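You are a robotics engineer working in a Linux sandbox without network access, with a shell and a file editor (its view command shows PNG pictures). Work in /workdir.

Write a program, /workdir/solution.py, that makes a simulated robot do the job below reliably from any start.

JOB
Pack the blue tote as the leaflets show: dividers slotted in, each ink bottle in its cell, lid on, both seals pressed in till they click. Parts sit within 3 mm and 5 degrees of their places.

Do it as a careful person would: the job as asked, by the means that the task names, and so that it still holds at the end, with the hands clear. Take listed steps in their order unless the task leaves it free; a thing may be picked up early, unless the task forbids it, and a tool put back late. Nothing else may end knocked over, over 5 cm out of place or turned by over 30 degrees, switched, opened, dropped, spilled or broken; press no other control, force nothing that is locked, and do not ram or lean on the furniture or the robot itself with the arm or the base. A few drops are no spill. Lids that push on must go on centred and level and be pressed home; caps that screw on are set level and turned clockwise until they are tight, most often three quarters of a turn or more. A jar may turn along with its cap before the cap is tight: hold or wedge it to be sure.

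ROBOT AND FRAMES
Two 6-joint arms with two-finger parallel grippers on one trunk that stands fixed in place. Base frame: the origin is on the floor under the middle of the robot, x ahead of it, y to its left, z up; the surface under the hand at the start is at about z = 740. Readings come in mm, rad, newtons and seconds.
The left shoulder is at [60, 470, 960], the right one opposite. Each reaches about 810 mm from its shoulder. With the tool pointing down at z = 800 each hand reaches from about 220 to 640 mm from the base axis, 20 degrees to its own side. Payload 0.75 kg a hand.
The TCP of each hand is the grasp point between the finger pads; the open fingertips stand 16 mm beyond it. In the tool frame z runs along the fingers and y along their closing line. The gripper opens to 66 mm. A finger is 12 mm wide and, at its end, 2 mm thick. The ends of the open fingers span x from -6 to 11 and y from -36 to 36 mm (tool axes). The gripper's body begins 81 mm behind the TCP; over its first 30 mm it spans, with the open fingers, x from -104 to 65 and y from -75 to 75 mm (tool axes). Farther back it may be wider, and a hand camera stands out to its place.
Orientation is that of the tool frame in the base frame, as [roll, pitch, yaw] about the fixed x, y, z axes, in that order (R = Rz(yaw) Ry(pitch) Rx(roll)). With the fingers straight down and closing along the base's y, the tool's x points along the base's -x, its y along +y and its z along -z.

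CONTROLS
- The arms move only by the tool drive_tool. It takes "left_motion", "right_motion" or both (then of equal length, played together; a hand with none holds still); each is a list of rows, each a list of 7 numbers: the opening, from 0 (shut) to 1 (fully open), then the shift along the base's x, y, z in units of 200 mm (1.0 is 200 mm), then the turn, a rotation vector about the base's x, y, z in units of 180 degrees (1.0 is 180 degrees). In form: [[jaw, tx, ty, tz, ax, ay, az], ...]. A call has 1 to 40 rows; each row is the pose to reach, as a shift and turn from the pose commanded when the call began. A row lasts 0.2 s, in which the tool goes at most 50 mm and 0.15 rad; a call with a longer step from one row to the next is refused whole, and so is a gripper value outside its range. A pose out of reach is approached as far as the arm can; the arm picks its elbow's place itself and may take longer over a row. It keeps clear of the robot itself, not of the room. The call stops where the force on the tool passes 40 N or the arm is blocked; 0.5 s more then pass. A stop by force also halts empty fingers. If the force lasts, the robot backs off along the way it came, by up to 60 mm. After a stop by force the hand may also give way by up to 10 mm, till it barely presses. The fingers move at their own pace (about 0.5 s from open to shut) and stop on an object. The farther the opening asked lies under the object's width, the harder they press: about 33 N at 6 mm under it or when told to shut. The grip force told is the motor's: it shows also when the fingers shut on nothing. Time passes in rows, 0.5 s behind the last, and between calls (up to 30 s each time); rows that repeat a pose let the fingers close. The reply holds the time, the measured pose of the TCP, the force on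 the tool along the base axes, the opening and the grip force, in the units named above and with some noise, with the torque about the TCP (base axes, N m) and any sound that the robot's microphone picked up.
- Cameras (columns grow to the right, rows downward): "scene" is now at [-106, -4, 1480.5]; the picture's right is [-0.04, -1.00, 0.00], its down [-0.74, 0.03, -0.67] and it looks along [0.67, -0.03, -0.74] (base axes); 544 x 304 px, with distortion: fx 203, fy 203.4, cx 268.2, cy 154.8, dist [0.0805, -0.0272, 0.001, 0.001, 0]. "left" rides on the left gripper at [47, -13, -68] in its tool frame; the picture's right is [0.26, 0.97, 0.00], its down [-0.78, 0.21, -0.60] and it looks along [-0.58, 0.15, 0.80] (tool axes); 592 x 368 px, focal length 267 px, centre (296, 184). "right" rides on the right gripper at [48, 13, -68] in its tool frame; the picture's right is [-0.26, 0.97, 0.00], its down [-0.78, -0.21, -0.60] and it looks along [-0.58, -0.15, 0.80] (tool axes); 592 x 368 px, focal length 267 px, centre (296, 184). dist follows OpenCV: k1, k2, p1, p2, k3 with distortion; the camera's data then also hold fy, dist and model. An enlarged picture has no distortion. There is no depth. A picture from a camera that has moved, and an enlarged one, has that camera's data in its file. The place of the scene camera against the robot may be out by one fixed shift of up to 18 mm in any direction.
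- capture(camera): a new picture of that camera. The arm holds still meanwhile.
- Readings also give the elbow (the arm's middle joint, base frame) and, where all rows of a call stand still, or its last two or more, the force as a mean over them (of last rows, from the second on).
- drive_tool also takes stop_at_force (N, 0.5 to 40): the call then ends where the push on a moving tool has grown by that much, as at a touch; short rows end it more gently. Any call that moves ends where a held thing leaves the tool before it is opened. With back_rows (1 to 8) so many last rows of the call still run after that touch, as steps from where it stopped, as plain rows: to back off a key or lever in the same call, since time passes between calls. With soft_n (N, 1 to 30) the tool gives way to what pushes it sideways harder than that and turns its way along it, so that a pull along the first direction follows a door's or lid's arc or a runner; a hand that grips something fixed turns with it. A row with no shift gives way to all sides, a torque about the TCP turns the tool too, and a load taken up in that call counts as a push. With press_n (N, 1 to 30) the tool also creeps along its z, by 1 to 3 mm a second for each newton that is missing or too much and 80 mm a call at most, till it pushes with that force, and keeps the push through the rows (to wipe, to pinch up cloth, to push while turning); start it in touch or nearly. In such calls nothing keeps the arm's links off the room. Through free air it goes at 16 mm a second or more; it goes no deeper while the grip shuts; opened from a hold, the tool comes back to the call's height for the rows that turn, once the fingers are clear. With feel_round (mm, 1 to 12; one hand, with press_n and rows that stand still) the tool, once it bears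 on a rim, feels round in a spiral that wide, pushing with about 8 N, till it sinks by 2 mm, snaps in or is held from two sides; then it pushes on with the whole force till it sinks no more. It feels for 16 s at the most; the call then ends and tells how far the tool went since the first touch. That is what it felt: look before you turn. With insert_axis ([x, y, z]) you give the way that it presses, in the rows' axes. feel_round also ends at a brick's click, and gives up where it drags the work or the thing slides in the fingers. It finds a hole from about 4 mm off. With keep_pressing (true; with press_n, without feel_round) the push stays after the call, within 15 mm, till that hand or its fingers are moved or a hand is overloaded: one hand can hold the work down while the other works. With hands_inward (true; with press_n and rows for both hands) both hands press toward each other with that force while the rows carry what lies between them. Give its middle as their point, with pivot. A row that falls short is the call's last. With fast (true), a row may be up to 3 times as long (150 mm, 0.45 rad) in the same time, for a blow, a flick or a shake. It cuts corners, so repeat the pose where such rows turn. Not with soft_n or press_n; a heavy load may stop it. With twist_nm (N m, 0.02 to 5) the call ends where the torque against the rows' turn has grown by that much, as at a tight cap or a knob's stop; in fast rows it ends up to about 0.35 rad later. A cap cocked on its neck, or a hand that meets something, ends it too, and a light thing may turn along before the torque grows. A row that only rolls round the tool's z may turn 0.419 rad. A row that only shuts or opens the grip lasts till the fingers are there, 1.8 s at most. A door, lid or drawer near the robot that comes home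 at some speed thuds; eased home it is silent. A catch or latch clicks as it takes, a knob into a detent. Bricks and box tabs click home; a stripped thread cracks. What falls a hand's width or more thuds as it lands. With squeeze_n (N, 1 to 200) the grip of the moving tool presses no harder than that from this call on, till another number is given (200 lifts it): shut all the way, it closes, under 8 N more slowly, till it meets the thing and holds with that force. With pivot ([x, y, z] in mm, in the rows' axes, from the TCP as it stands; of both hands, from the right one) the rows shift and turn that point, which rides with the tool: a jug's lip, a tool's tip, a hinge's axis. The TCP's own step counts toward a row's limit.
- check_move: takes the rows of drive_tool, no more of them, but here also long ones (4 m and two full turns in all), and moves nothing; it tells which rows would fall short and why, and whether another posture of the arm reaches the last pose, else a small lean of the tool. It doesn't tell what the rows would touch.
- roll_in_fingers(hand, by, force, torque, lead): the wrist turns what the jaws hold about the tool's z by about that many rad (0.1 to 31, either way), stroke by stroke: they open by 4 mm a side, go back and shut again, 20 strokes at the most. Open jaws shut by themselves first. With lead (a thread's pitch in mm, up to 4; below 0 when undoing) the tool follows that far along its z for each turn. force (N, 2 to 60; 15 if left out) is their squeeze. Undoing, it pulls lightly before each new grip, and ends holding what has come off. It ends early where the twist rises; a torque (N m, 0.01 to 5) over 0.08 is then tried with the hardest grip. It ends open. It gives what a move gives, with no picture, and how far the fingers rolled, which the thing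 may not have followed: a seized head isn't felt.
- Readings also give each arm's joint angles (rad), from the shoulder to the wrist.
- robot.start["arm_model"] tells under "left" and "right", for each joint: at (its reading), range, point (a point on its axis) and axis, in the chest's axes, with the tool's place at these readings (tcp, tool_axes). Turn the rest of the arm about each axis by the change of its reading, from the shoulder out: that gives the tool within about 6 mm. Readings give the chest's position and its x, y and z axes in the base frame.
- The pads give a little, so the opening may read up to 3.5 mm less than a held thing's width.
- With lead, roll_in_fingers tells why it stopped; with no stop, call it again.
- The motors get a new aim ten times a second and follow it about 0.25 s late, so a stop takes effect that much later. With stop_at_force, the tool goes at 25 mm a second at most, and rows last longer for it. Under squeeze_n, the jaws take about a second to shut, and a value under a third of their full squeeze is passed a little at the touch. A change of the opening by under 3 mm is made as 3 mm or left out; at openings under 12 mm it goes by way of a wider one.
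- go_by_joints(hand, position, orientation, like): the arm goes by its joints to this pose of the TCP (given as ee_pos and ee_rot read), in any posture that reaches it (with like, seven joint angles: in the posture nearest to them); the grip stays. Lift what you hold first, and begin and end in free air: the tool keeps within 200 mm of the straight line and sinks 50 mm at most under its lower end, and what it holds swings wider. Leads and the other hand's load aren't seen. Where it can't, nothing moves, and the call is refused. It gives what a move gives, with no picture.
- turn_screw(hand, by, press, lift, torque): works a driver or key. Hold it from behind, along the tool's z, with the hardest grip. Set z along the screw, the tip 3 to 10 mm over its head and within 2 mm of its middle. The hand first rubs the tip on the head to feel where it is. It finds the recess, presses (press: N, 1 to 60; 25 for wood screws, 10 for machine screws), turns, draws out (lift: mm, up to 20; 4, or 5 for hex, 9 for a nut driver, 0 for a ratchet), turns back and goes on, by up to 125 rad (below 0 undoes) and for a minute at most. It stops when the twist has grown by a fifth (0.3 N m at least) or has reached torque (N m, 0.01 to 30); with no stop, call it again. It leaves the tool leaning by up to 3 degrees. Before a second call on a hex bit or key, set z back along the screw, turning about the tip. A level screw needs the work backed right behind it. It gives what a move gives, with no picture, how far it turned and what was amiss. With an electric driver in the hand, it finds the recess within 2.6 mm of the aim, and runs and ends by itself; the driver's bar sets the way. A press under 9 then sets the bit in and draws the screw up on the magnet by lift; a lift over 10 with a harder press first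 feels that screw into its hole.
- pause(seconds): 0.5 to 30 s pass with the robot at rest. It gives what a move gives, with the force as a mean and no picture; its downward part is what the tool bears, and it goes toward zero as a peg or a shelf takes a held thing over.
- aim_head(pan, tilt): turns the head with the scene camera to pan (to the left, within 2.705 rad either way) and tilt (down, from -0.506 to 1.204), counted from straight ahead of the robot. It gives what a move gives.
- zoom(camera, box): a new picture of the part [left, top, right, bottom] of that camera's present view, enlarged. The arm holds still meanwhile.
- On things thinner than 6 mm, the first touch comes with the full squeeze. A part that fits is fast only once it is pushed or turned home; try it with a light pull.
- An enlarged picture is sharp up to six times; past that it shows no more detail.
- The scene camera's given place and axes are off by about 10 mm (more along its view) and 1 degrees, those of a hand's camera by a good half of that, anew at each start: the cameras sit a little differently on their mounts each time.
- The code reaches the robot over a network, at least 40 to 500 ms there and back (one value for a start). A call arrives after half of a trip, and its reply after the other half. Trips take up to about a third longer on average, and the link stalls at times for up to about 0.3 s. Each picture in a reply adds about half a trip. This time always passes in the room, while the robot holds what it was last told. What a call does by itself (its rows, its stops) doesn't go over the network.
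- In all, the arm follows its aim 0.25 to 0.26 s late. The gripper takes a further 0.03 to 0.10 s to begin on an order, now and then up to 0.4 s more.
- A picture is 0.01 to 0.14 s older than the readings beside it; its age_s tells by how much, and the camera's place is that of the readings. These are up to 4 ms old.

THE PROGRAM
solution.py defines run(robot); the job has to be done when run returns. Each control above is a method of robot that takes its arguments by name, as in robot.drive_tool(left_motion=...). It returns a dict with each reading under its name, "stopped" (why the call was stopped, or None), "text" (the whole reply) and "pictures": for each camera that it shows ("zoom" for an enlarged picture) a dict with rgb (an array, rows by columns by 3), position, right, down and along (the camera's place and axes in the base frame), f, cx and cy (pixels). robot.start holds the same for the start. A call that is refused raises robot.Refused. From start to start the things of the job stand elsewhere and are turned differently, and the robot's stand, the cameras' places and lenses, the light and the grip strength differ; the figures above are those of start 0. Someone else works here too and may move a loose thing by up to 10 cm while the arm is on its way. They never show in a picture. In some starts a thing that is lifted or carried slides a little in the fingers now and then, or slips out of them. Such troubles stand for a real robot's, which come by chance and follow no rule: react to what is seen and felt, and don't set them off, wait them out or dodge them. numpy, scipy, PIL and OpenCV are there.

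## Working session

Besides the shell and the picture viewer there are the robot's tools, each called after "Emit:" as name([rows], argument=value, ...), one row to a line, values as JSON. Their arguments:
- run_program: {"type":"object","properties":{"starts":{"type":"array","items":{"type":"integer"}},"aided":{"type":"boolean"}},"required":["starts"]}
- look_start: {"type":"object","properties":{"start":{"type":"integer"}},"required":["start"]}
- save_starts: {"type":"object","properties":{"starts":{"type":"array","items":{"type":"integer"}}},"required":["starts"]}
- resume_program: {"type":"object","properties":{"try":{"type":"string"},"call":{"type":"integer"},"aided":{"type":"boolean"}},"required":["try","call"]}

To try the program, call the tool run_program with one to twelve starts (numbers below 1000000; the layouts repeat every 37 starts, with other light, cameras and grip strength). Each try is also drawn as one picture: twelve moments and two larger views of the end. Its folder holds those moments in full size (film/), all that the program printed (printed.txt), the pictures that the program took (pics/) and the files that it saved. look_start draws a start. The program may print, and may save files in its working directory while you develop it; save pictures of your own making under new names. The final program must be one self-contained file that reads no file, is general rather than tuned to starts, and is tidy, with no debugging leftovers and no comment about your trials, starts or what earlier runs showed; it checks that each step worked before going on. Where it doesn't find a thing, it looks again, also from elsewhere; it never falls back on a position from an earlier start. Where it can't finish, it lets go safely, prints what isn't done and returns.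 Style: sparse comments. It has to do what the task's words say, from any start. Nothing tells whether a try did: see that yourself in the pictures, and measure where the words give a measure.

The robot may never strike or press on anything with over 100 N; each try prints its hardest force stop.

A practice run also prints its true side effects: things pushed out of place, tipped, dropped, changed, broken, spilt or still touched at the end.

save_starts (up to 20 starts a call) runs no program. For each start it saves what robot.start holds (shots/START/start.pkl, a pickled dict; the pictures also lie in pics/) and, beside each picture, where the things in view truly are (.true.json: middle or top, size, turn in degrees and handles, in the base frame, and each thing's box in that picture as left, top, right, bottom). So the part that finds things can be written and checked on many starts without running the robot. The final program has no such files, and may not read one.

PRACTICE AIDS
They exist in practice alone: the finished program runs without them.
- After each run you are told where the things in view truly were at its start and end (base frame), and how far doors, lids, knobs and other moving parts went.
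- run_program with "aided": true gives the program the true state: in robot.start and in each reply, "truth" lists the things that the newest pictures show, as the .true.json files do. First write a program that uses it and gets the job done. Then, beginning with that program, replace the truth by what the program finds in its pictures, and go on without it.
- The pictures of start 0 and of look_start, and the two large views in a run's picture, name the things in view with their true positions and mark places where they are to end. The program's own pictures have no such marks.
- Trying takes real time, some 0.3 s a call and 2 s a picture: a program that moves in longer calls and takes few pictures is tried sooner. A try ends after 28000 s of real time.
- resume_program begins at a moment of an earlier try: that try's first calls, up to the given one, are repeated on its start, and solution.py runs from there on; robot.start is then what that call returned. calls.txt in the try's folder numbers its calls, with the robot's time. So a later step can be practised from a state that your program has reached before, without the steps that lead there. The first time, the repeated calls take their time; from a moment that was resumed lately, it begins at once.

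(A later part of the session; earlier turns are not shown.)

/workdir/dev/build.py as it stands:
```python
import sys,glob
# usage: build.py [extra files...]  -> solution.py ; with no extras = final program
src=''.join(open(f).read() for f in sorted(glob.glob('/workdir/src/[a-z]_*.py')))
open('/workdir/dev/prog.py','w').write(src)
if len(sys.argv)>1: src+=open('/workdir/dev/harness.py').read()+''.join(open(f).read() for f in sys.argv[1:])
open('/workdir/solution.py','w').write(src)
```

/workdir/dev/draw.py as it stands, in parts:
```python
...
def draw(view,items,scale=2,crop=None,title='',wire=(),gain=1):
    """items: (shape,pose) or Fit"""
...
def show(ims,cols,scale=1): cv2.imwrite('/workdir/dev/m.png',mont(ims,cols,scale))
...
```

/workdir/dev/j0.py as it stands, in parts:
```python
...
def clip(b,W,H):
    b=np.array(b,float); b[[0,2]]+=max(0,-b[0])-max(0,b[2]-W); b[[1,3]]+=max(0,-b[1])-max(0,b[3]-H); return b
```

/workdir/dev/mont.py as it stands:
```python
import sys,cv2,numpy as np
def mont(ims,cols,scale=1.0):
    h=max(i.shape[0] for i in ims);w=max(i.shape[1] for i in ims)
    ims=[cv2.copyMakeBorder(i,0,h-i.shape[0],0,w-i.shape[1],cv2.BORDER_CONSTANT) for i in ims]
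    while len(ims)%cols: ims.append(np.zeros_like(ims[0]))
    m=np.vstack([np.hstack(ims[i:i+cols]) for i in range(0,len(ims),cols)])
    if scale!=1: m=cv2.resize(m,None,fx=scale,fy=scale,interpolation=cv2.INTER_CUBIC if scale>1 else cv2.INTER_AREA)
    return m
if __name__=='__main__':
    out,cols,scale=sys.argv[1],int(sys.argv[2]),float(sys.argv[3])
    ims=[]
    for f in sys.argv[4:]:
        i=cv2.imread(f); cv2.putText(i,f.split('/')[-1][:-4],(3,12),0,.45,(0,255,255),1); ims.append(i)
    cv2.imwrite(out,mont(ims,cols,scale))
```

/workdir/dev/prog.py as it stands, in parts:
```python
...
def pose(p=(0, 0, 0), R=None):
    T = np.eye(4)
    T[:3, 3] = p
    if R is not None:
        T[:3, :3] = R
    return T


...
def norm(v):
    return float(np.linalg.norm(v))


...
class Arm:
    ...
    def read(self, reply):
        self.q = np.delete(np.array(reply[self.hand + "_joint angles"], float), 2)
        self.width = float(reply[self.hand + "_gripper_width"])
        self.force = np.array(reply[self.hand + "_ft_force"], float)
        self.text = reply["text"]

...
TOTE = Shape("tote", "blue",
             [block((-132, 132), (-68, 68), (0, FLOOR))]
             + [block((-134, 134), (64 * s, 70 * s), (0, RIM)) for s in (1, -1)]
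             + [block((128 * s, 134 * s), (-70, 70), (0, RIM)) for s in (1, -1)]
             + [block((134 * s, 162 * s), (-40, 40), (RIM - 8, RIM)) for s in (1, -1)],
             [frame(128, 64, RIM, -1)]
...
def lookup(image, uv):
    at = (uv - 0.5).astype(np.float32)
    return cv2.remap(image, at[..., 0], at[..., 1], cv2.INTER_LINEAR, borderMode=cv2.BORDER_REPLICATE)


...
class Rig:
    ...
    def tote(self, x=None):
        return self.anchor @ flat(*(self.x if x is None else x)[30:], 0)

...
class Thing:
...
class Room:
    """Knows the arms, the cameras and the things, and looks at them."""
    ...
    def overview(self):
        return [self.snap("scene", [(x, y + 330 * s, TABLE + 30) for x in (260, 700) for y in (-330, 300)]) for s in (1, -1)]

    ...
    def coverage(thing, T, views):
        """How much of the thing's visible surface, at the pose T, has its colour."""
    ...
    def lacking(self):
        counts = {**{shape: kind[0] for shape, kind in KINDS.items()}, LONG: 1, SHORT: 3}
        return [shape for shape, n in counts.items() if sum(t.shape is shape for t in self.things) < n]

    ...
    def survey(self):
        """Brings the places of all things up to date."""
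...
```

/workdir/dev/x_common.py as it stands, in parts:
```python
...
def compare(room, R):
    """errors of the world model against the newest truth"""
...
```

Emit:
run_program(starts=[87,102,104,84,89,108,83,85,74,94])

```text
start 87: the program ran to its end; ended at 9 s after 37 calls; force stops 0; side effects: none; picture: runs/020_start87/film.png
truly, at the start (base frame, mm): blue tote middle [520.0, -173.0, 783.0], turned -88.0 degrees; long divider middle [393.0, -132.0, 774.0], turned -86.0 degrees; short divider middle [351.0, -57.0, 774.0], turned -86.0 degrees; short divider middle [363.0, -213.0, 774.0], turned -86.0 degrees; short divider middle [315.0, -60.0, 774.0], turned -86.0 degrees; red ink bottle middle [405.0, 78.0, 776.0], turned 26.0 degrees; black ink bottle middle [321.0, 100.0, 776.0], turned 115.0 degrees; yellow ink bottle middle [508.0, 179.0, 776.0], turned -99.0 degrees; green ink bottle middle [653.0, 178.0, 776.0], turned 175.0 degrees; green ink bottle middle [498.0, 291.0, 776.0], turned 45.0 degrees; yellow ink bottle middle [404.0, 186.0, 776.0], turned 94.0 degrees; black ink bottle middle [658.0, 263.0, 776.0], turned 25.0 degrees; red ink bottle middle [534.0, 77.0, 776.0], turned -102.0 degrees; grey tote lid middle [496.0, -594.0, 757.0], turned 169.0 degrees; orange seal middle [300.0, -433.0, 749.0], turned 67.0 degrees; divider rack middle [357.0, -135.0, 751.0], turned -86.0 degrees
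truly, at the end (base frame, mm): blue tote middle [520.0, -173.0, 783.0], turned -88.0 degrees; long divider middle [393.0, -132.0, 774.0], turned -86.0 degrees; short divider middle [351.0, -57.0, 774.0], turned -86.0 degrees; short divider middle [363.0, -213.0, 774.0], turned -86.0 degrees; short divider middle [315.0, -60.0, 774.0], turned -86.0 degrees; red ink bottle middle [405.0, 78.0, 776.0], turned 26.0 degrees; black ink bottle middle [321.0, 100.0, 776.0], turned 115.0 degrees; yellow ink bottle middle [508.0, 179.0, 776.0], turned -99.0 degrees; green ink bottle middle [653.0, 178.0, 776.0], turned 175.0 degrees; green ink bottle middle [498.0, 291.0, 776.0], turned 45.0 degrees; yellow ink bottle middle [404.0, 186.0, 776.0], turned 94.0 degrees; black ink bottle middle [658.0, 263.0, 776.0], turned 25.0 degrees; red ink bottle middle [534.0, 77.0, 776.0], turned -102.0 degrees; grey tote lid middle [496.0, -594.0, 757.0], turned 169.0 degrees; orange seal middle [300.0, -433.0, 749.0], turned 67.0 degrees; seal holder middle [365.0, -355.0, 751.0], turned -90.0 degrees

start 102: the program ran to its end; ended at 12 s after 37 calls; force stops 0; side effects: none; picture: runs/020_start102/film.png
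truly, at the start (base frame, mm): blue tote middle [516.0, -155.0, 783.0], turned -89.0 degrees; long divider middle [401.0, -150.0, 774.0], turned -90.0 degrees; short divider middle [365.0, -72.0, 774.0], turned -90.0 degrees; short divider middle [365.0, -228.0, 774.0], turned -90.0 degrees; short divider middle [329.0, -72.0, 774.0], turned -90.0 degrees; red ink bottle middle [697.0, 166.0, 776.0], turned -85.0 degrees; black ink bottle middle [328.0, 98.0, 776.0], turned 174.0 degrees; yellow ink bottle middle [590.0, 87.0, 776.0], turned -128.0 degrees; green ink bottle middle [513.0, 306.0, 776.0], turned 173.0 degrees; green ink bottle middle [439.0, 88.0, 776.0], turned -44.0 degrees; yellow ink bottle middle [327.0, 246.0, 776.0], turned -16.0 degrees; black ink bottle middle [444.0, 221.0, 776.0], turned -172.0 degrees; red ink bottle middle [640.0, -175.0, 776.0], turned 25.0 degrees; grey tote lid middle [477.0, -593.0, 757.0], turned 21.0 degrees; orange seal middle [284.0, -30.0, 749.0], turned -58.0 degrees; seal holder middle [365.0, -355.0, 751.0], turned -90.0 degrees
truly, at the end (base frame, mm): blue tote middle [516.0, -155.0, 783.0], turned -89.0 degrees; long divider middle [401.0, -150.0, 774.0], turned -90.0 degrees; short divider middle [365.0, -72.0, 774.0], turned -90.0 degrees; short divider middle [365.0, -228.0, 774.0], turned -90.0 degrees; short divider middle [329.0, -72.0, 774.0], turned -90.0 degrees; red ink bottle middle [697.0, 166.0, 776.0], turned -85.0 degrees; black ink bottle middle [328.0, 98.0, 776.0], turned 174.0 degrees; yellow ink bottle middle [590.0, 87.0, 776.0], turned -128.0 degrees; green ink bottle middle [513.0, 306.0, 776.0], turned 173.0 degrees; green ink bottle middle [439.0, 88.0, 776.0], turned -44.0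 degrees; yellow ink bottle middle [327.0, 246.0, 776.0], turned -16.0 degrees; black ink bottle middle [444.0, 221.0, 776.0], turned -172.0 degrees; red ink bottle middle [640.0, -175.0, 776.0], turned 25.0 degrees; grey tote lid middle [477.0, -593.0, 757.0], turned 21.0 degrees; orange seal middle [284.0, -30.0, 749.0], turned -58.0 degrees; seal holder middle [365.0, -355.0, 751.0], turned -90.0 degrees

start 104: the program ran to its end; ended at 13 s after 37 calls; force stops 0; side effects: none; picture: runs/020_start104/film.png
truly, at the start (base frame, mm): blue tote middle [563.0, -69.0, 783.0], turned -94.0 degrees; long divider middle [382.0, -56.0, 774.0], turned -86.0 degrees; short divider middle [341.0, 19.0, 774.0], turned -86.0 degrees; short divider middle [352.0, -136.0, 774.0], turned -86.0 degrees; short divider middle [305.0, 17.0, 774.0], turned -86.0 degrees; red ink bottle middle [449.0, 182.0, 776.0], turned 84.0 degrees; black ink bottle middle [333.0, 180.0, 776.0], turned 90.0 degrees; yellow ink bottle middle [495.0, 285.0, 776.0], turned -110.0 degrees; green ink bottle middle [370.0, 264.0, 776.0], turned 13.0 degrees; green ink bottle middle [503.0, 388.0, 776.0], turned -94.0 degrees; yellow ink bottle middle [376.0, 373.0, 776.0], turned -53.0 degrees; black ink bottle middle [653.0, 275.0, 776.0], turned -122.0 degrees; red ink bottle middle [587.0, 195.0, 776.0], turned -9.0 degrees; grey tote lid middle [479.0, -464.0, 757.0], turned -7.0 degrees; orange seal middle [582.0, -320.0, 749.0], turned -11.0 degrees; orange seal middle [446.0, -54.0, 749.0], turned 31.0 degrees
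truly, at the end (base frame, mm): blue tote middle [563.0, -69.0, 783.0], turned -94.0 degrees; long divider middle [382.0, -56.0, 774.0], turned -86.0 degrees; short divider middle [341.0, 19.0, 774.0], turned -86.0 degrees; short divider middle [352.0, -136.0, 774.0], turned -86.0 degrees; short divider middle [305.0, 17.0, 774.0], turned -86.0 degrees; red ink bottle middle [449.0, 182.0, 776.0], turned 84.0 degrees; black ink bottle middle [333.0, 180.0, 776.0], turned 90.0 degrees; yellow ink bottle middle [495.0, 285.0, 776.0], turned -110.0 degrees; green ink bottle middle [370.0, 264.0, 776.0], turned 13.0 degrees; green ink bottle middle [503.0, 388.0, 776.0], turned -94.0 degrees; yellow ink bottle middle [376.0, 373.0, 776.0], turned -53.0 degrees; black ink bottle middle [653.0, 275.0, 776.0], turned -122.0 degrees; red ink bottle middle [587.0, 195.0, 776.0], turned -9.0 degrees; grey tote lid middle [479.0, -464.0, 757.0], turned -7.0 degrees; orange seal middle [582.0, -320.0, 749.0], turned -11.0 degrees; orange seal middle [446.0, -54.0, 749.0], turned 31.0 degrees

start 84: the program ran to its end; ended at 27 s after 37 calls; force stops 0; side effects: none; picture: runs/020_start84/film.png
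truly, at the start (base frame, mm): blue tote middle [522.0, -148.0, 783.0], turned -98.0 degrees; long divider middle [382.0, -140.0, 774.0], turned -92.0 degrees; short divider middle [349.0, -61.0, 774.0], turned -92.0 degrees; short divider middle [344.0, -217.0, 774.0], turned -92.0 degrees; short divider middle [313.0, -60.0, 774.0], turned -92.0 degrees; red ink bottle middle [573.0, 298.0, 776.0], turned -37.0 degrees; black ink bottle middle [339.0, 68.0, 776.0], turned 2.0 degrees; yellow ink bottle middle [594.0, 79.0, 776.0], turned 9.0 degrees; green ink bottle middle [424.0, 223.0, 776.0], turned -75.0 degrees; green ink bottle middle [538.0, 174.0, 776.0], turned -33.0 degrees; yellow ink bottle middle [335.0, 190.0, 776.0], turned -112.0 degrees; black ink bottle middle [645.0, 167.0, 776.0], turned 52.0 degrees; red ink bottle middle [508.0, 79.0, 776.0], turned 150.0 degrees; grey tote lid middle [493.0, -599.0, 757.0], turned 11.0 degrees; orange seal middle [629.0, -392.0, 749.0], turned -82.0 degrees; orange seal middle [673.0, -141.0, 749.0], turned 84.0 degrees
truly, at the end (base frame, mm): blue tote middle [522.0, -148.0, 783.0], turned -98.0 degrees; long divider middle [382.0, -140.0, 774.0], turned -92.0 degrees; short divider middle [349.0, -61.0, 774.0], turned -92.0 degrees; short divider middle [344.0, -217.0, 774.0], turned -92.0 degrees; short divider middle [313.0, -60.0, 774.0], turned -92.0 degrees; red ink bottle middle [573.0, 298.0, 776.0], turned -37.0 degrees; black ink bottle middle [339.0, 68.0, 776.0], turned 2.0 degrees; yellow ink bottle middle [594.0, 79.0, 776.0], turned 9.0 degrees; green ink bottle middle [424.0, 223.0, 776.0], turned -75.0 degrees; green ink bottle middle [538.0, 174.0, 776.0], turned -33.0 degrees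; yellow ink bottle middle [335.0, 190.0, 776.0], turned -112.0 degrees; black ink bottle middle [645.0, 167.0, 776.0], turned 52.0 degrees; red ink bottle middle [508.0, 79.0, 776.0], turned 150.0 degrees; grey tote lid middle [493.0, -599.0, 757.0], turned 11.0 degrees; orange seal middle [629.0, -392.0, 749.0], turned -82.0 degrees; seal holder middle [365.0, -355.0, 751.0], turned -90.0 degrees

start 89: the program ran to its end; ended at 14 s after 37 calls; force stops 0; side effects: none; picture: runs/020_start89/film.png
truly, at the start (base frame, mm): blue tote middle [470.0, -201.0, 783.0], turned -96.0 degrees; long divider middle [351.0, -200.0, 774.0], turned -90.0 degrees; short divider middle [315.0, -122.0, 774.0], turned -90.0 degrees; short divider middle [315.0, -278.0, 774.0], turned -90.0 degrees; short divider middle [279.0, -122.0, 774.0], turned -90.0 degrees; red ink bottle middle [614.0, 82.0, 776.0], turned 31.0 degrees; black ink bottle middle [367.0, 101.0, 776.0], turned -61.0 degrees; yellow ink bottle middle [449.0, 28.0, 776.0], turned 4.0 degrees; green ink bottle middle [373.0, 194.0, 776.0], turned 92.0 degrees; green ink bottle middle [477.0, 183.0, 776.0], turned -174.0 degrees; yellow ink bottle middle [370.0, 298.0, 776.0], turned -107.0 degrees; black ink bottle middle [624.0, -119.0, 776.0], turned -8.0 degrees; red ink bottle middle [300.0, -4.0, 776.0], turned 80.0 degrees; grey tote lid middle [446.0, -535.0, 757.0], turned 6.0 degrees; orange seal middle [294.0, -372.0, 749.0], turned -172.0 degrees; orange seal middle [592.0, -281.0, 749.0], turned -131.0 degrees
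truly, at the end (base frame, mm): blue tote middle [470.0, -201.0, 783.0], turned -96.0 degrees; long divider middle [351.0, -200.0, 774.0], turned -90.0 degrees; short divider middle [315.0, -122.0, 774.0], turned -90.0 degrees; short divider middle [315.0, -278.0, 774.0], turned -90.0 degrees; short divider middle [279.0, -122.0, 774.0], turned -90.0 degrees; red ink bottle middle [614.0, 82.0, 776.0], turned 31.0 degrees; black ink bottle middle [367.0, 101.0, 776.0], turned -61.0 degrees; yellow ink bottle middle [449.0, 28.0, 776.0], turned 4.0 degrees; green ink bottle middle [373.0, 194.0, 776.0], turned 92.0 degrees; green ink bottle middle [477.0, 183.0, 776.0], turned -174.0 degrees; yellow ink bottle middle [370.0, 298.0, 776.0], turned -107.0 degrees; black ink bottle middle [624.0, -119.0, 776.0], turned -8.0 degrees; red ink bottle middle [300.0, -4.0, 776.0], turned 80.0 degrees; grey tote lid middle [446.0, -535.0, 757.0], turned 6.0 degrees; orange seal middle [294.0, -372.0, 749.0], turned -172.0 degrees; seal holder middle [315.0, -405.0, 751.0], turned -90.0 degrees

start 108: the program ran to its end; ended at 9 s after 37 calls; force stops 0; side effects: none; picture: runs/020_start108/film.png
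truly, at the start (base frame, mm): blue tote middle [540.0, -150.0, 783.0], turned -90.0 degrees; long divider middle [384.0, -155.0, 774.0], turned -93.0 degrees; short divider middle [351.0, -75.0, 774.0], turned -93.0 degrees; short divider middle [344.0, -231.0, 774.0], turned -93.0 degrees; short divider middle [315.0, -73.0, 774.0], turned -93.0 degrees; red ink bottle middle [625.0, 158.0, 776.0], turned -76.0 degrees; black ink bottle middle [474.0, 233.0, 776.0], turned 73.0 degrees; yellow ink bottle middle [663.0, 58.0, 776.0], turned 59.0 degrees; green ink bottle middle [340.0, 76.0, 776.0], turned 45.0 degrees; green ink bottle middle [434.0, 82.0, 776.0], turned 168.0 degrees; yellow ink bottle middle [324.0, 208.0, 776.0], turned -98.0 degrees; black ink bottle middle [676.0, -74.0, 776.0], turned -82.0 degrees; red ink bottle middle [655.0, 289.0, 776.0], turned 171.0 degrees; grey tote lid middle [568.0, -535.0, 757.0], turned 89.0 degrees; orange seal middle [445.0, -229.0, 749.0], turned 2.0 degrees; divider rack middle [348.0, -153.0, 751.0], turned -93.0 degrees
truly, at the end (base frame, mm): blue tote middle [540.0, -150.0, 783.0], turned -90.0 degrees; long divider middle [384.0, -155.0, 774.0], turned -93.0 degrees; short divider middle [351.0, -75.0, 774.0], turned -93.0 degrees; short divider middle [344.0, -231.0, 774.0], turned -93.0 degrees; short divider middle [315.0, -73.0, 774.0], turned -93.0 degrees; red ink bottle middle [625.0, 158.0, 776.0], turned -76.0 degrees; black ink bottle middle [474.0, 233.0, 776.0], turned 73.0 degrees; yellow ink bottle middle [663.0, 58.0, 776.0], turned 59.0 degrees; green ink bottle middle [340.0, 76.0, 776.0], turned 45.0 degrees; green ink bottle middle [434.0, 82.0, 776.0], turned 168.0 degrees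; yellow ink bottle middle [324.0, 208.0, 776.0], turned -98.0 degrees; black ink bottle middle [676.0, -74.0, 776.0], turned -82.0 degrees; red ink bottle middle [655.0, 289.0, 776.0], turned 171.0 degrees; grey tote lid middle [568.0, -535.0, 757.0], turned 89.0 degrees; orange seal middle [454.0, -354.0, 749.0], turned 8.0 degrees; orange seal middle [445.0, -229.0, 749.0], turned 2.0 degrees

start 83: the program ran to its end; ended at 21 s after 37 calls; force stops 0; side effects: none; picture: runs/020_start83/film.png
truly, at the start (base frame, mm): blue tote middle [622.0, -193.0, 783.0], turned 91.0 degrees; long divider middle [391.0, -157.0, 774.0], turned -85.0 degrees; short divider middle [348.0, -82.0, 774.0], turned -85.0 degrees; short divider middle [362.0, -238.0, 774.0], turned -85.0 degrees; short divider middle [313.0, -85.0, 774.0], turned -85.0 degrees; red ink bottle middle [492.0, -126.0, 776.0], turned 50.0 degrees; black ink bottle middle [548.0, 259.0, 776.0], turned -81.0 degrees; yellow ink bottle middle [683.0, 165.0, 776.0], turned 70.0 degrees; green ink bottle middle [448.0, 175.0, 776.0], turned 93.0 degrees; green ink bottle middle [470.0, -34.0, 776.0], turned -31.0 degrees; yellow ink bottle middle [453.0, 65.0, 776.0], turned 176.0 degrees; black ink bottle middle [361.0, 232.0, 776.0], turned -144.0 degrees; red ink bottle middle [349.0, 72.0, 776.0], turned -25.0 degrees; grey tote lid middle [508.0, -505.0, 757.0], turned -171.0 degrees; orange seal middle [296.0, -410.0, 749.0], turned 38.0 degrees; orange seal middle [459.0, -373.0, 749.0], turned 0.0 degrees
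truly, at the end (base frame, mm): blue tote middle [622.0, -193.0, 783.0], turned 91.0 degrees; long divider middle [391.0, -157.0, 774.0], turned -85.0 degrees; short divider middle [348.0, -82.0, 774.0], turned -85.0 degrees; short divider middle [362.0, -238.0, 774.0], turned -85.0 degrees; short divider middle [313.0, -85.0, 774.0], turned -85.0 degrees; red ink bottle middle [492.0, -126.0, 776.0], turned 50.0 degrees; black ink bottle middle [548.0, 259.0, 776.0], turned -81.0 degrees; yellow ink bottle middle [683.0, 165.0, 776.0], turned 70.0 degrees; green ink bottle middle [448.0, 175.0, 776.0], turned 93.0 degrees; green ink bottle middle [470.0, -34.0, 776.0], turned -31.0 degrees; yellow ink bottle middle [453.0, 65.0, 776.0], turned 176.0 degrees; black ink bottle middle [361.0, 232.0, 776.0], turned -144.0 degrees; red ink bottle middle [349.0, 72.0, 776.0], turned -25.0 degrees; grey tote lid middle [508.0, -505.0, 757.0], turned -171.0 degrees; orange seal middle [296.0, -410.0, 749.0], turned 38.0 degrees; orange seal middle [459.0, -373.0, 749.0], turned 0.0 degrees

start 85: the program ran to its end; ended at 16 s after 37 calls; force stops 0; side effects: none; picture: runs/020_start85/film.png
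truly, at the start (base frame, mm): blue tote middle [648.0, -161.0, 783.0], turned 78.0 degrees; long divider middle [441.0, -117.0, 774.0], turned -86.0 degrees; short divider middle [400.0, -41.0, 774.0], turned -86.0 degrees; short divider middle [410.0, -197.0, 774.0], turned -86.0 degrees; short divider middle [364.0, -43.0, 774.0], turned -86.0 degrees; red ink bottle middle [617.0, 119.0, 776.0], turned -5.0 degrees; black ink bottle middle [456.0, 346.0, 776.0], turned 68.0 degrees; yellow ink bottle middle [719.0, 140.0, 776.0], turned -17.0 degrees; green ink bottle middle [722.0, 338.0, 776.0], turned 123.0 degrees; green ink bottle middle [530.0, 101.0, 776.0], turned 67.0 degrees; yellow ink bottle middle [519.0, 255.0, 776.0], turned -51.0 degrees; black ink bottle middle [646.0, 252.0, 776.0], turned -17.0 degrees; red ink bottle middle [410.0, 244.0, 776.0], turned 64.0 degrees; grey tote lid middle [505.0, -496.0, 757.0], turned -9.0 degrees; orange seal middle [506.0, -250.0, 749.0], turned -63.0 degrees; orange seal middle [386.0, -362.0, 749.0], turned -160.0 degrees
truly, at the end (base frame, mm): blue tote middle [648.0, -161.0, 783.0], turned 78.0 degrees; long divider middle [441.0, -117.0, 774.0], turned -86.0 degrees; short divider middle [400.0, -41.0, 774.0], turned -86.0 degrees; short divider middle [410.0, -197.0, 774.0], turned -86.0 degrees; short divider middle [364.0, -43.0, 774.0], turned -86.0 degrees; red ink bottle middle [617.0, 119.0, 776.0], turned -5.0 degrees; black ink bottle middle [456.0, 346.0, 776.0], turned 68.0 degrees; yellow ink bottle middle [719.0, 140.0, 776.0], turned -17.0 degrees; green ink bottle middle [722.0, 338.0, 776.0], turned 123.0 degrees; green ink bottle middle [530.0, 101.0, 776.0], turned 67.0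 degrees; yellow ink bottle middle [519.0, 255.0, 776.0], turned -51.0 degrees; black ink bottle middle [646.0, 252.0, 776.0], turned -17.0 degrees; red ink bottle middle [410.0, 244.0, 776.0], turned 64.0 degrees; grey tote lid middle [505.0, -496.0, 757.0], turned -9.0 degrees; orange seal middle [386.0, -362.0, 749.0], turned -160.0 degrees; seal holder middle [415.0, -305.0, 751.0], turned -90.0 degrees

start 74: the program ran to its end; ended at 9 s after 37 calls; force stops 0; side effects: none; picture: runs/020_start74/film.png
truly, at the start (base frame, mm): blue tote middle [548.0, -141.0, 783.0], turned -97.0 degrees; long divider middle [391.0, -121.0, 774.0], turned -92.0 degrees; short divider middle [358.0, -42.0, 774.0], turned -92.0 degrees; short divider middle [352.0, -198.0, 774.0], turned -92.0 degrees; short divider middle [322.0, -40.0, 774.0], turned -92.0 degrees; red ink bottle middle [389.0, 167.0, 776.0], turned 71.0 degrees; black ink bottle middle [535.0, 186.0, 776.0], turned 91.0 degrees; yellow ink bottle middle [679.0, 159.0, 776.0], turned 86.0 degrees; green ink bottle middle [584.0, 110.0, 776.0], turned 177.0 degrees; green ink bottle middle [380.0, 298.0, 776.0], turned -160.0 degrees; yellow ink bottle middle [299.0, 243.0, 776.0], turned -89.0 degrees; black ink bottle middle [533.0, 292.0, 776.0], turned -73.0 degrees; red ink bottle middle [504.0, 108.0, 776.0], turned -13.0 degrees; grey tote lid middle [512.0, -552.0, 757.0], turned -149.0 degrees; orange seal middle [637.0, -353.0, 749.0], turned 12.0 degrees; orange seal middle [430.0, -330.0, 749.0], turned -75.0 degrees
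truly, at the end (base frame, mm): blue tote middle [548.0, -141.0, 783.0], turned -97.0 degrees; long divider middle [391.0, -121.0, 774.0], turned -92.0 degrees; short divider middle [358.0, -42.0, 774.0], turned -92.0 degrees; short divider middle [352.0, -198.0, 774.0], turned -92.0 degrees; short divider middle [322.0, -40.0, 774.0], turned -92.0 degrees; red ink bottle middle [389.0, 167.0, 776.0], turned 71.0 degrees; black ink bottle middle [535.0, 186.0, 776.0], turned 91.0 degrees; yellow ink bottle middle [679.0, 159.0, 776.0], turned 86.0 degrees; green ink bottle middle [584.0, 110.0, 776.0], turned 177.0 degrees; green ink bottle middle [380.0, 298.0, 776.0], turned -160.0 degrees; yellow ink bottle middle [299.0, 243.0, 776.0], turned -89.0 degrees; black ink bottle middle [533.0, 292.0, 776.0], turned -73.0 degrees; red ink bottle middle [504.0, 108.0, 776.0], turned -13.0 degrees; grey tote lid middle [512.0, -552.0, 757.0], turned -149.0 degrees; orange seal middle [430.0, -330.0, 749.0], turned -75.0 degrees; seal holder middle [365.0, -355.0, 751.0], turned -90.0 degrees

start 94: the program ran to its end; ended at 25 s after 37 calls; force stops 0; side effects: none; picture: runs/020_start94/film.png
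truly, at the start (base frame, mm): blue tote middle [564.0, 1.0, 783.0], turned 75.0 degrees; long divider middle [397.0, -20.0, 774.0], turned -98.0 degrees; short divider middle [372.0, 63.0, 774.0], turned -98.0 degrees; short divider middle [351.0, -92.0, 774.0], turned -98.0 degrees; short divider middle [337.0, 67.0, 774.0], turned -98.0 degrees; red ink bottle middle [661.0, 261.0, 776.0], turned -109.0 degrees; black ink bottle middle [332.0, 283.0, 776.0], turned -60.0 degrees; yellow ink bottle middle [507.0, 253.0, 776.0], turned 168.0 degrees; green ink bottle middle [419.0, 337.0, 776.0], turned -91.0 degrees; green ink bottle middle [466.0, 415.0, 776.0], turned -97.0 degrees; yellow ink bottle middle [428.0, 494.0, 776.0], turned 22.0 degrees; black ink bottle middle [578.0, 344.0, 776.0], turned 4.0 degrees; red ink bottle middle [420.0, 234.0, 776.0], turned 9.0 degrees; grey tote lid middle [438.0, -439.0, 757.0], turned -71.0 degrees; orange seal middle [645.0, -206.0, 749.0], turned -160.0 degrees; orange seal middle [471.0, -235.0, 749.0], turned -5.0 degrees
truly, at the end (base frame, mm): blue tote middle [564.0, 1.0, 783.0], turned 75.0 degrees; long divider middle [397.0, -20.0, 774.0], turned -98.0 degrees; short divider middle [372.0, 63.0, 774.0], turned -98.0 degrees; short divider middle [351.0, -92.0, 774.0], turned -98.0 degrees; short divider middle [337.0, 67.0, 774.0], turned -98.0 degrees; red ink bottle middle [661.0, 261.0, 776.0], turned -109.0 degrees; black ink bottle middle [332.0, 283.0, 776.0], turned -60.0 degrees; yellow ink bottle middle [507.0, 253.0, 776.0], turned 168.0 degrees; green ink bottle middle [419.0, 337.0, 776.0], turned -91.0 degrees; green ink bottle middle [466.0, 415.0, 776.0], turned -97.0 degrees;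 yellow ink bottle middle [428.0, 494.0, 776.0], turned 22.0 degrees; black ink bottle middle [578.0, 344.0, 776.0], turned 4.0 degrees; red ink bottle middle [420.0, 234.0, 776.0], turned 9.0 degrees; grey tote lid middle [438.0, -439.0, 757.0], turned -71.0 degrees; orange seal middle [645.0, -206.0, 749.0], turned -160.0 degrees; orange seal middle [471.0, -235.0, 749.0], turned -5.0 degrees
```

```bash
cd /workdir; cat > dev/offsee.py <<'E'
import sys,time,glob; sys.path.insert(0,'/workdir/dev')
from draw import *
exec(open('/workdir/dev/x_common.py').read())
class Fake:
    def __init__(s,n):
        s.rig,s.frames,s.casts,s.q,s.tiles,s.truth,s.start=pickle.load(open(f'/workdir/runs/020_start{n}/mosaic.pkl','rb')); s.n=0
        s.whole=s.frames['scene']
    def zoom(s,camera,box):
        s.n+=1; w=s.whole; K=np.array([[w['f'],0,w['cx']],[0,w['f'],w['cy']],[0,0,1]])
        c=cv2.undistortPoints(np.array([[[(box[0]+box[2])/2,(box[1]+box[3])/2]]]),K,np.array(w['dist'],float))[0,0]
        f=w['f']*544/(box[2]-box[0]); centre=np.array([272,153.5])-c*f
        if f<650:
            t=min(s.tiles[:2],key=lambda t:norm(t['c']/t['f']-centre/f))
            if abs(t['f']-f)<60 and norm(t['c']-centre)<50: return {'pictures':{'zoom':dict(w,rgb=t['rgb'],f=t['f'],cx=t['c'][0],cy=t['c'][1])}}
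        n=(np.stack(np.meshgrid(np.arange(544)+.5,np.arange(307)+.5),-1)-centre)/f
        out=np.zeros((307,544,3),np.float32); ref=None
        for i,t in enumerate(s.tiles):
            uv=n*t['f']+t['c']; ok=((uv>2)&(uv<[542,305])).all(-1)
            if ok.any():
                im=lookup(t['rgb'].astype(np.float32),uv); both=ok&(out.sum(2)>0)
                if both.sum()>50: im*=out[both].mean(0)/im[both].mean(0)
                out[ok]=im[ok]
        return {'pictures':{'zoom':dict(w,rgb=np.clip(out,0,255),f=f,cx=centre[0],cy=centre[1])}}
def scene(n):
    F=Fake(n); room=Room(F); room.rig,room.frames,room.casts=F.rig,F.frames,F.casts
    for h,a in room.arms.items(): a.q=F.q[h]
    room.rest=lambda h:None
    room.tote=Thing(TOTE,room.rig.tote()); room.things=[room.tote]
    return F,room
STARTS=[87,102,104,84,89,108,83,85,74,94]
if __name__=='__main__':
    ims=[]
    for n in eval(sys.argv[1]):
        F,room=scene(n); t0=time.time(); room.survey()
        errs=compare(room,F).split(']'); import re
        print(n,'lacking',[s.name for s in room.lacking()],'zooms',F.n,'%.0fs'%(time.time()-t0),[e.strip()+']' for e in errs if e and max(abs(int(v)) for v in re.findall(r'-?\d+',e))>5])
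        ims+=[draw(v,[(t.shape,t.pose,t) for t in room.things],1.4,title=str(n),gain=1.3) for v in room.overview()]
    show(ims[:8],2)
E
python dev/build.py; python dev/offsee.py STARTS
```

```text
87 lacking ['seal'] zooms 19 8s []
102 lacking ['seal'] zooms 19 8s []
104 lacking [] zooms 19 9s []
84 lacking [] zooms 19 9s []
89 lacking ['seal'] zooms 21 10s []
108 lacking [] zooms 21 9s []
83 lacking [] zooms 19 9s []
85 lacking ['black bottle'] zooms 21 10s []
74 lacking ['green bottle', 'black bottle'] zooms 24 10s []
94 lacking [] zooms 19 9s []
```

```bash
cd /workdir && python dev/offsee.py "[85,74,87,102]"; cat > dev/t.py <<'E'
from offsee import *
for n,cs in ((85,['black']),(74,['green','black'])):
    F,room=scene(n); old=Room.refit
    def spy(s,thing,views,doubt):
        p=thing.pose[:2,3].round(); r=old(s,thing,views,doubt); f=FITS[-1]
        if thing.shape.colour in cs: print(n,thing.name,p,f.pose[:2,3].round(),f.count,round(f.share,2),round(s.coverage(thing,f.pose,views),2),bool(r))
        return r
    Room.refit=spy; room.survey(); Room.refit=old
E
cd dev; python t.py
```

```text
85 lacking ['black bottle'] zooms 21 11s []
74 lacking ['green bottle', 'black bottle'] zooms 24 11s []
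87 lacking ['seal'] zooms 19 9s []
102 lacking ['seal'] zooms 19 10s []
85 black bottle [426. 328.] [409. 328.] 28 0.25 0.39 False
85 black bottle [636. 250.] [647. 254.] 107 0.97 0.77 True
85 black bottle [647. 254.] [648. 254.] 107 0.97 0.77 True
85 black bottle [ 368. -720.] [ 349. -721.] 11 0.1 0.54 False
85 black bottle [404. 538.] [407. 524.] 7 0.06 0.51 False
74 green bottle [378. 310.] [382. 314.] 75 0.67 0.52 True
74 green bottle [382. 314.] [382. 314.] 75 0.67 0.52 True
74 green bottle [580. 124.] [587. 126.] 71 0.63 0.32 True
74 green bottle [587. 126.] [587. 126.] 71 0.63 0.32 True
74 green bottle [758. -82.] [749. -86.] 17 0.17 0.06 False
74 green bottle [412. 334.] [409. 330.] 1 0.02 0.0 False
74 black bottle [ 758. -324.] [ 775. -332.] 19 0.17 0.38 False
74 black bottle [ 488. -760.] [ 482. -760.] 4 0.04 0.63 False
74 black bottle [ 408. -760.] [ 401. -744.] 8 0.07 0.47 False
74 black bottle [528. 304.] [536. 308.] 101 0.9 0.67 True
74 black bottle [536. 308.] [536. 308.] 100 0.89 0.67 True
```

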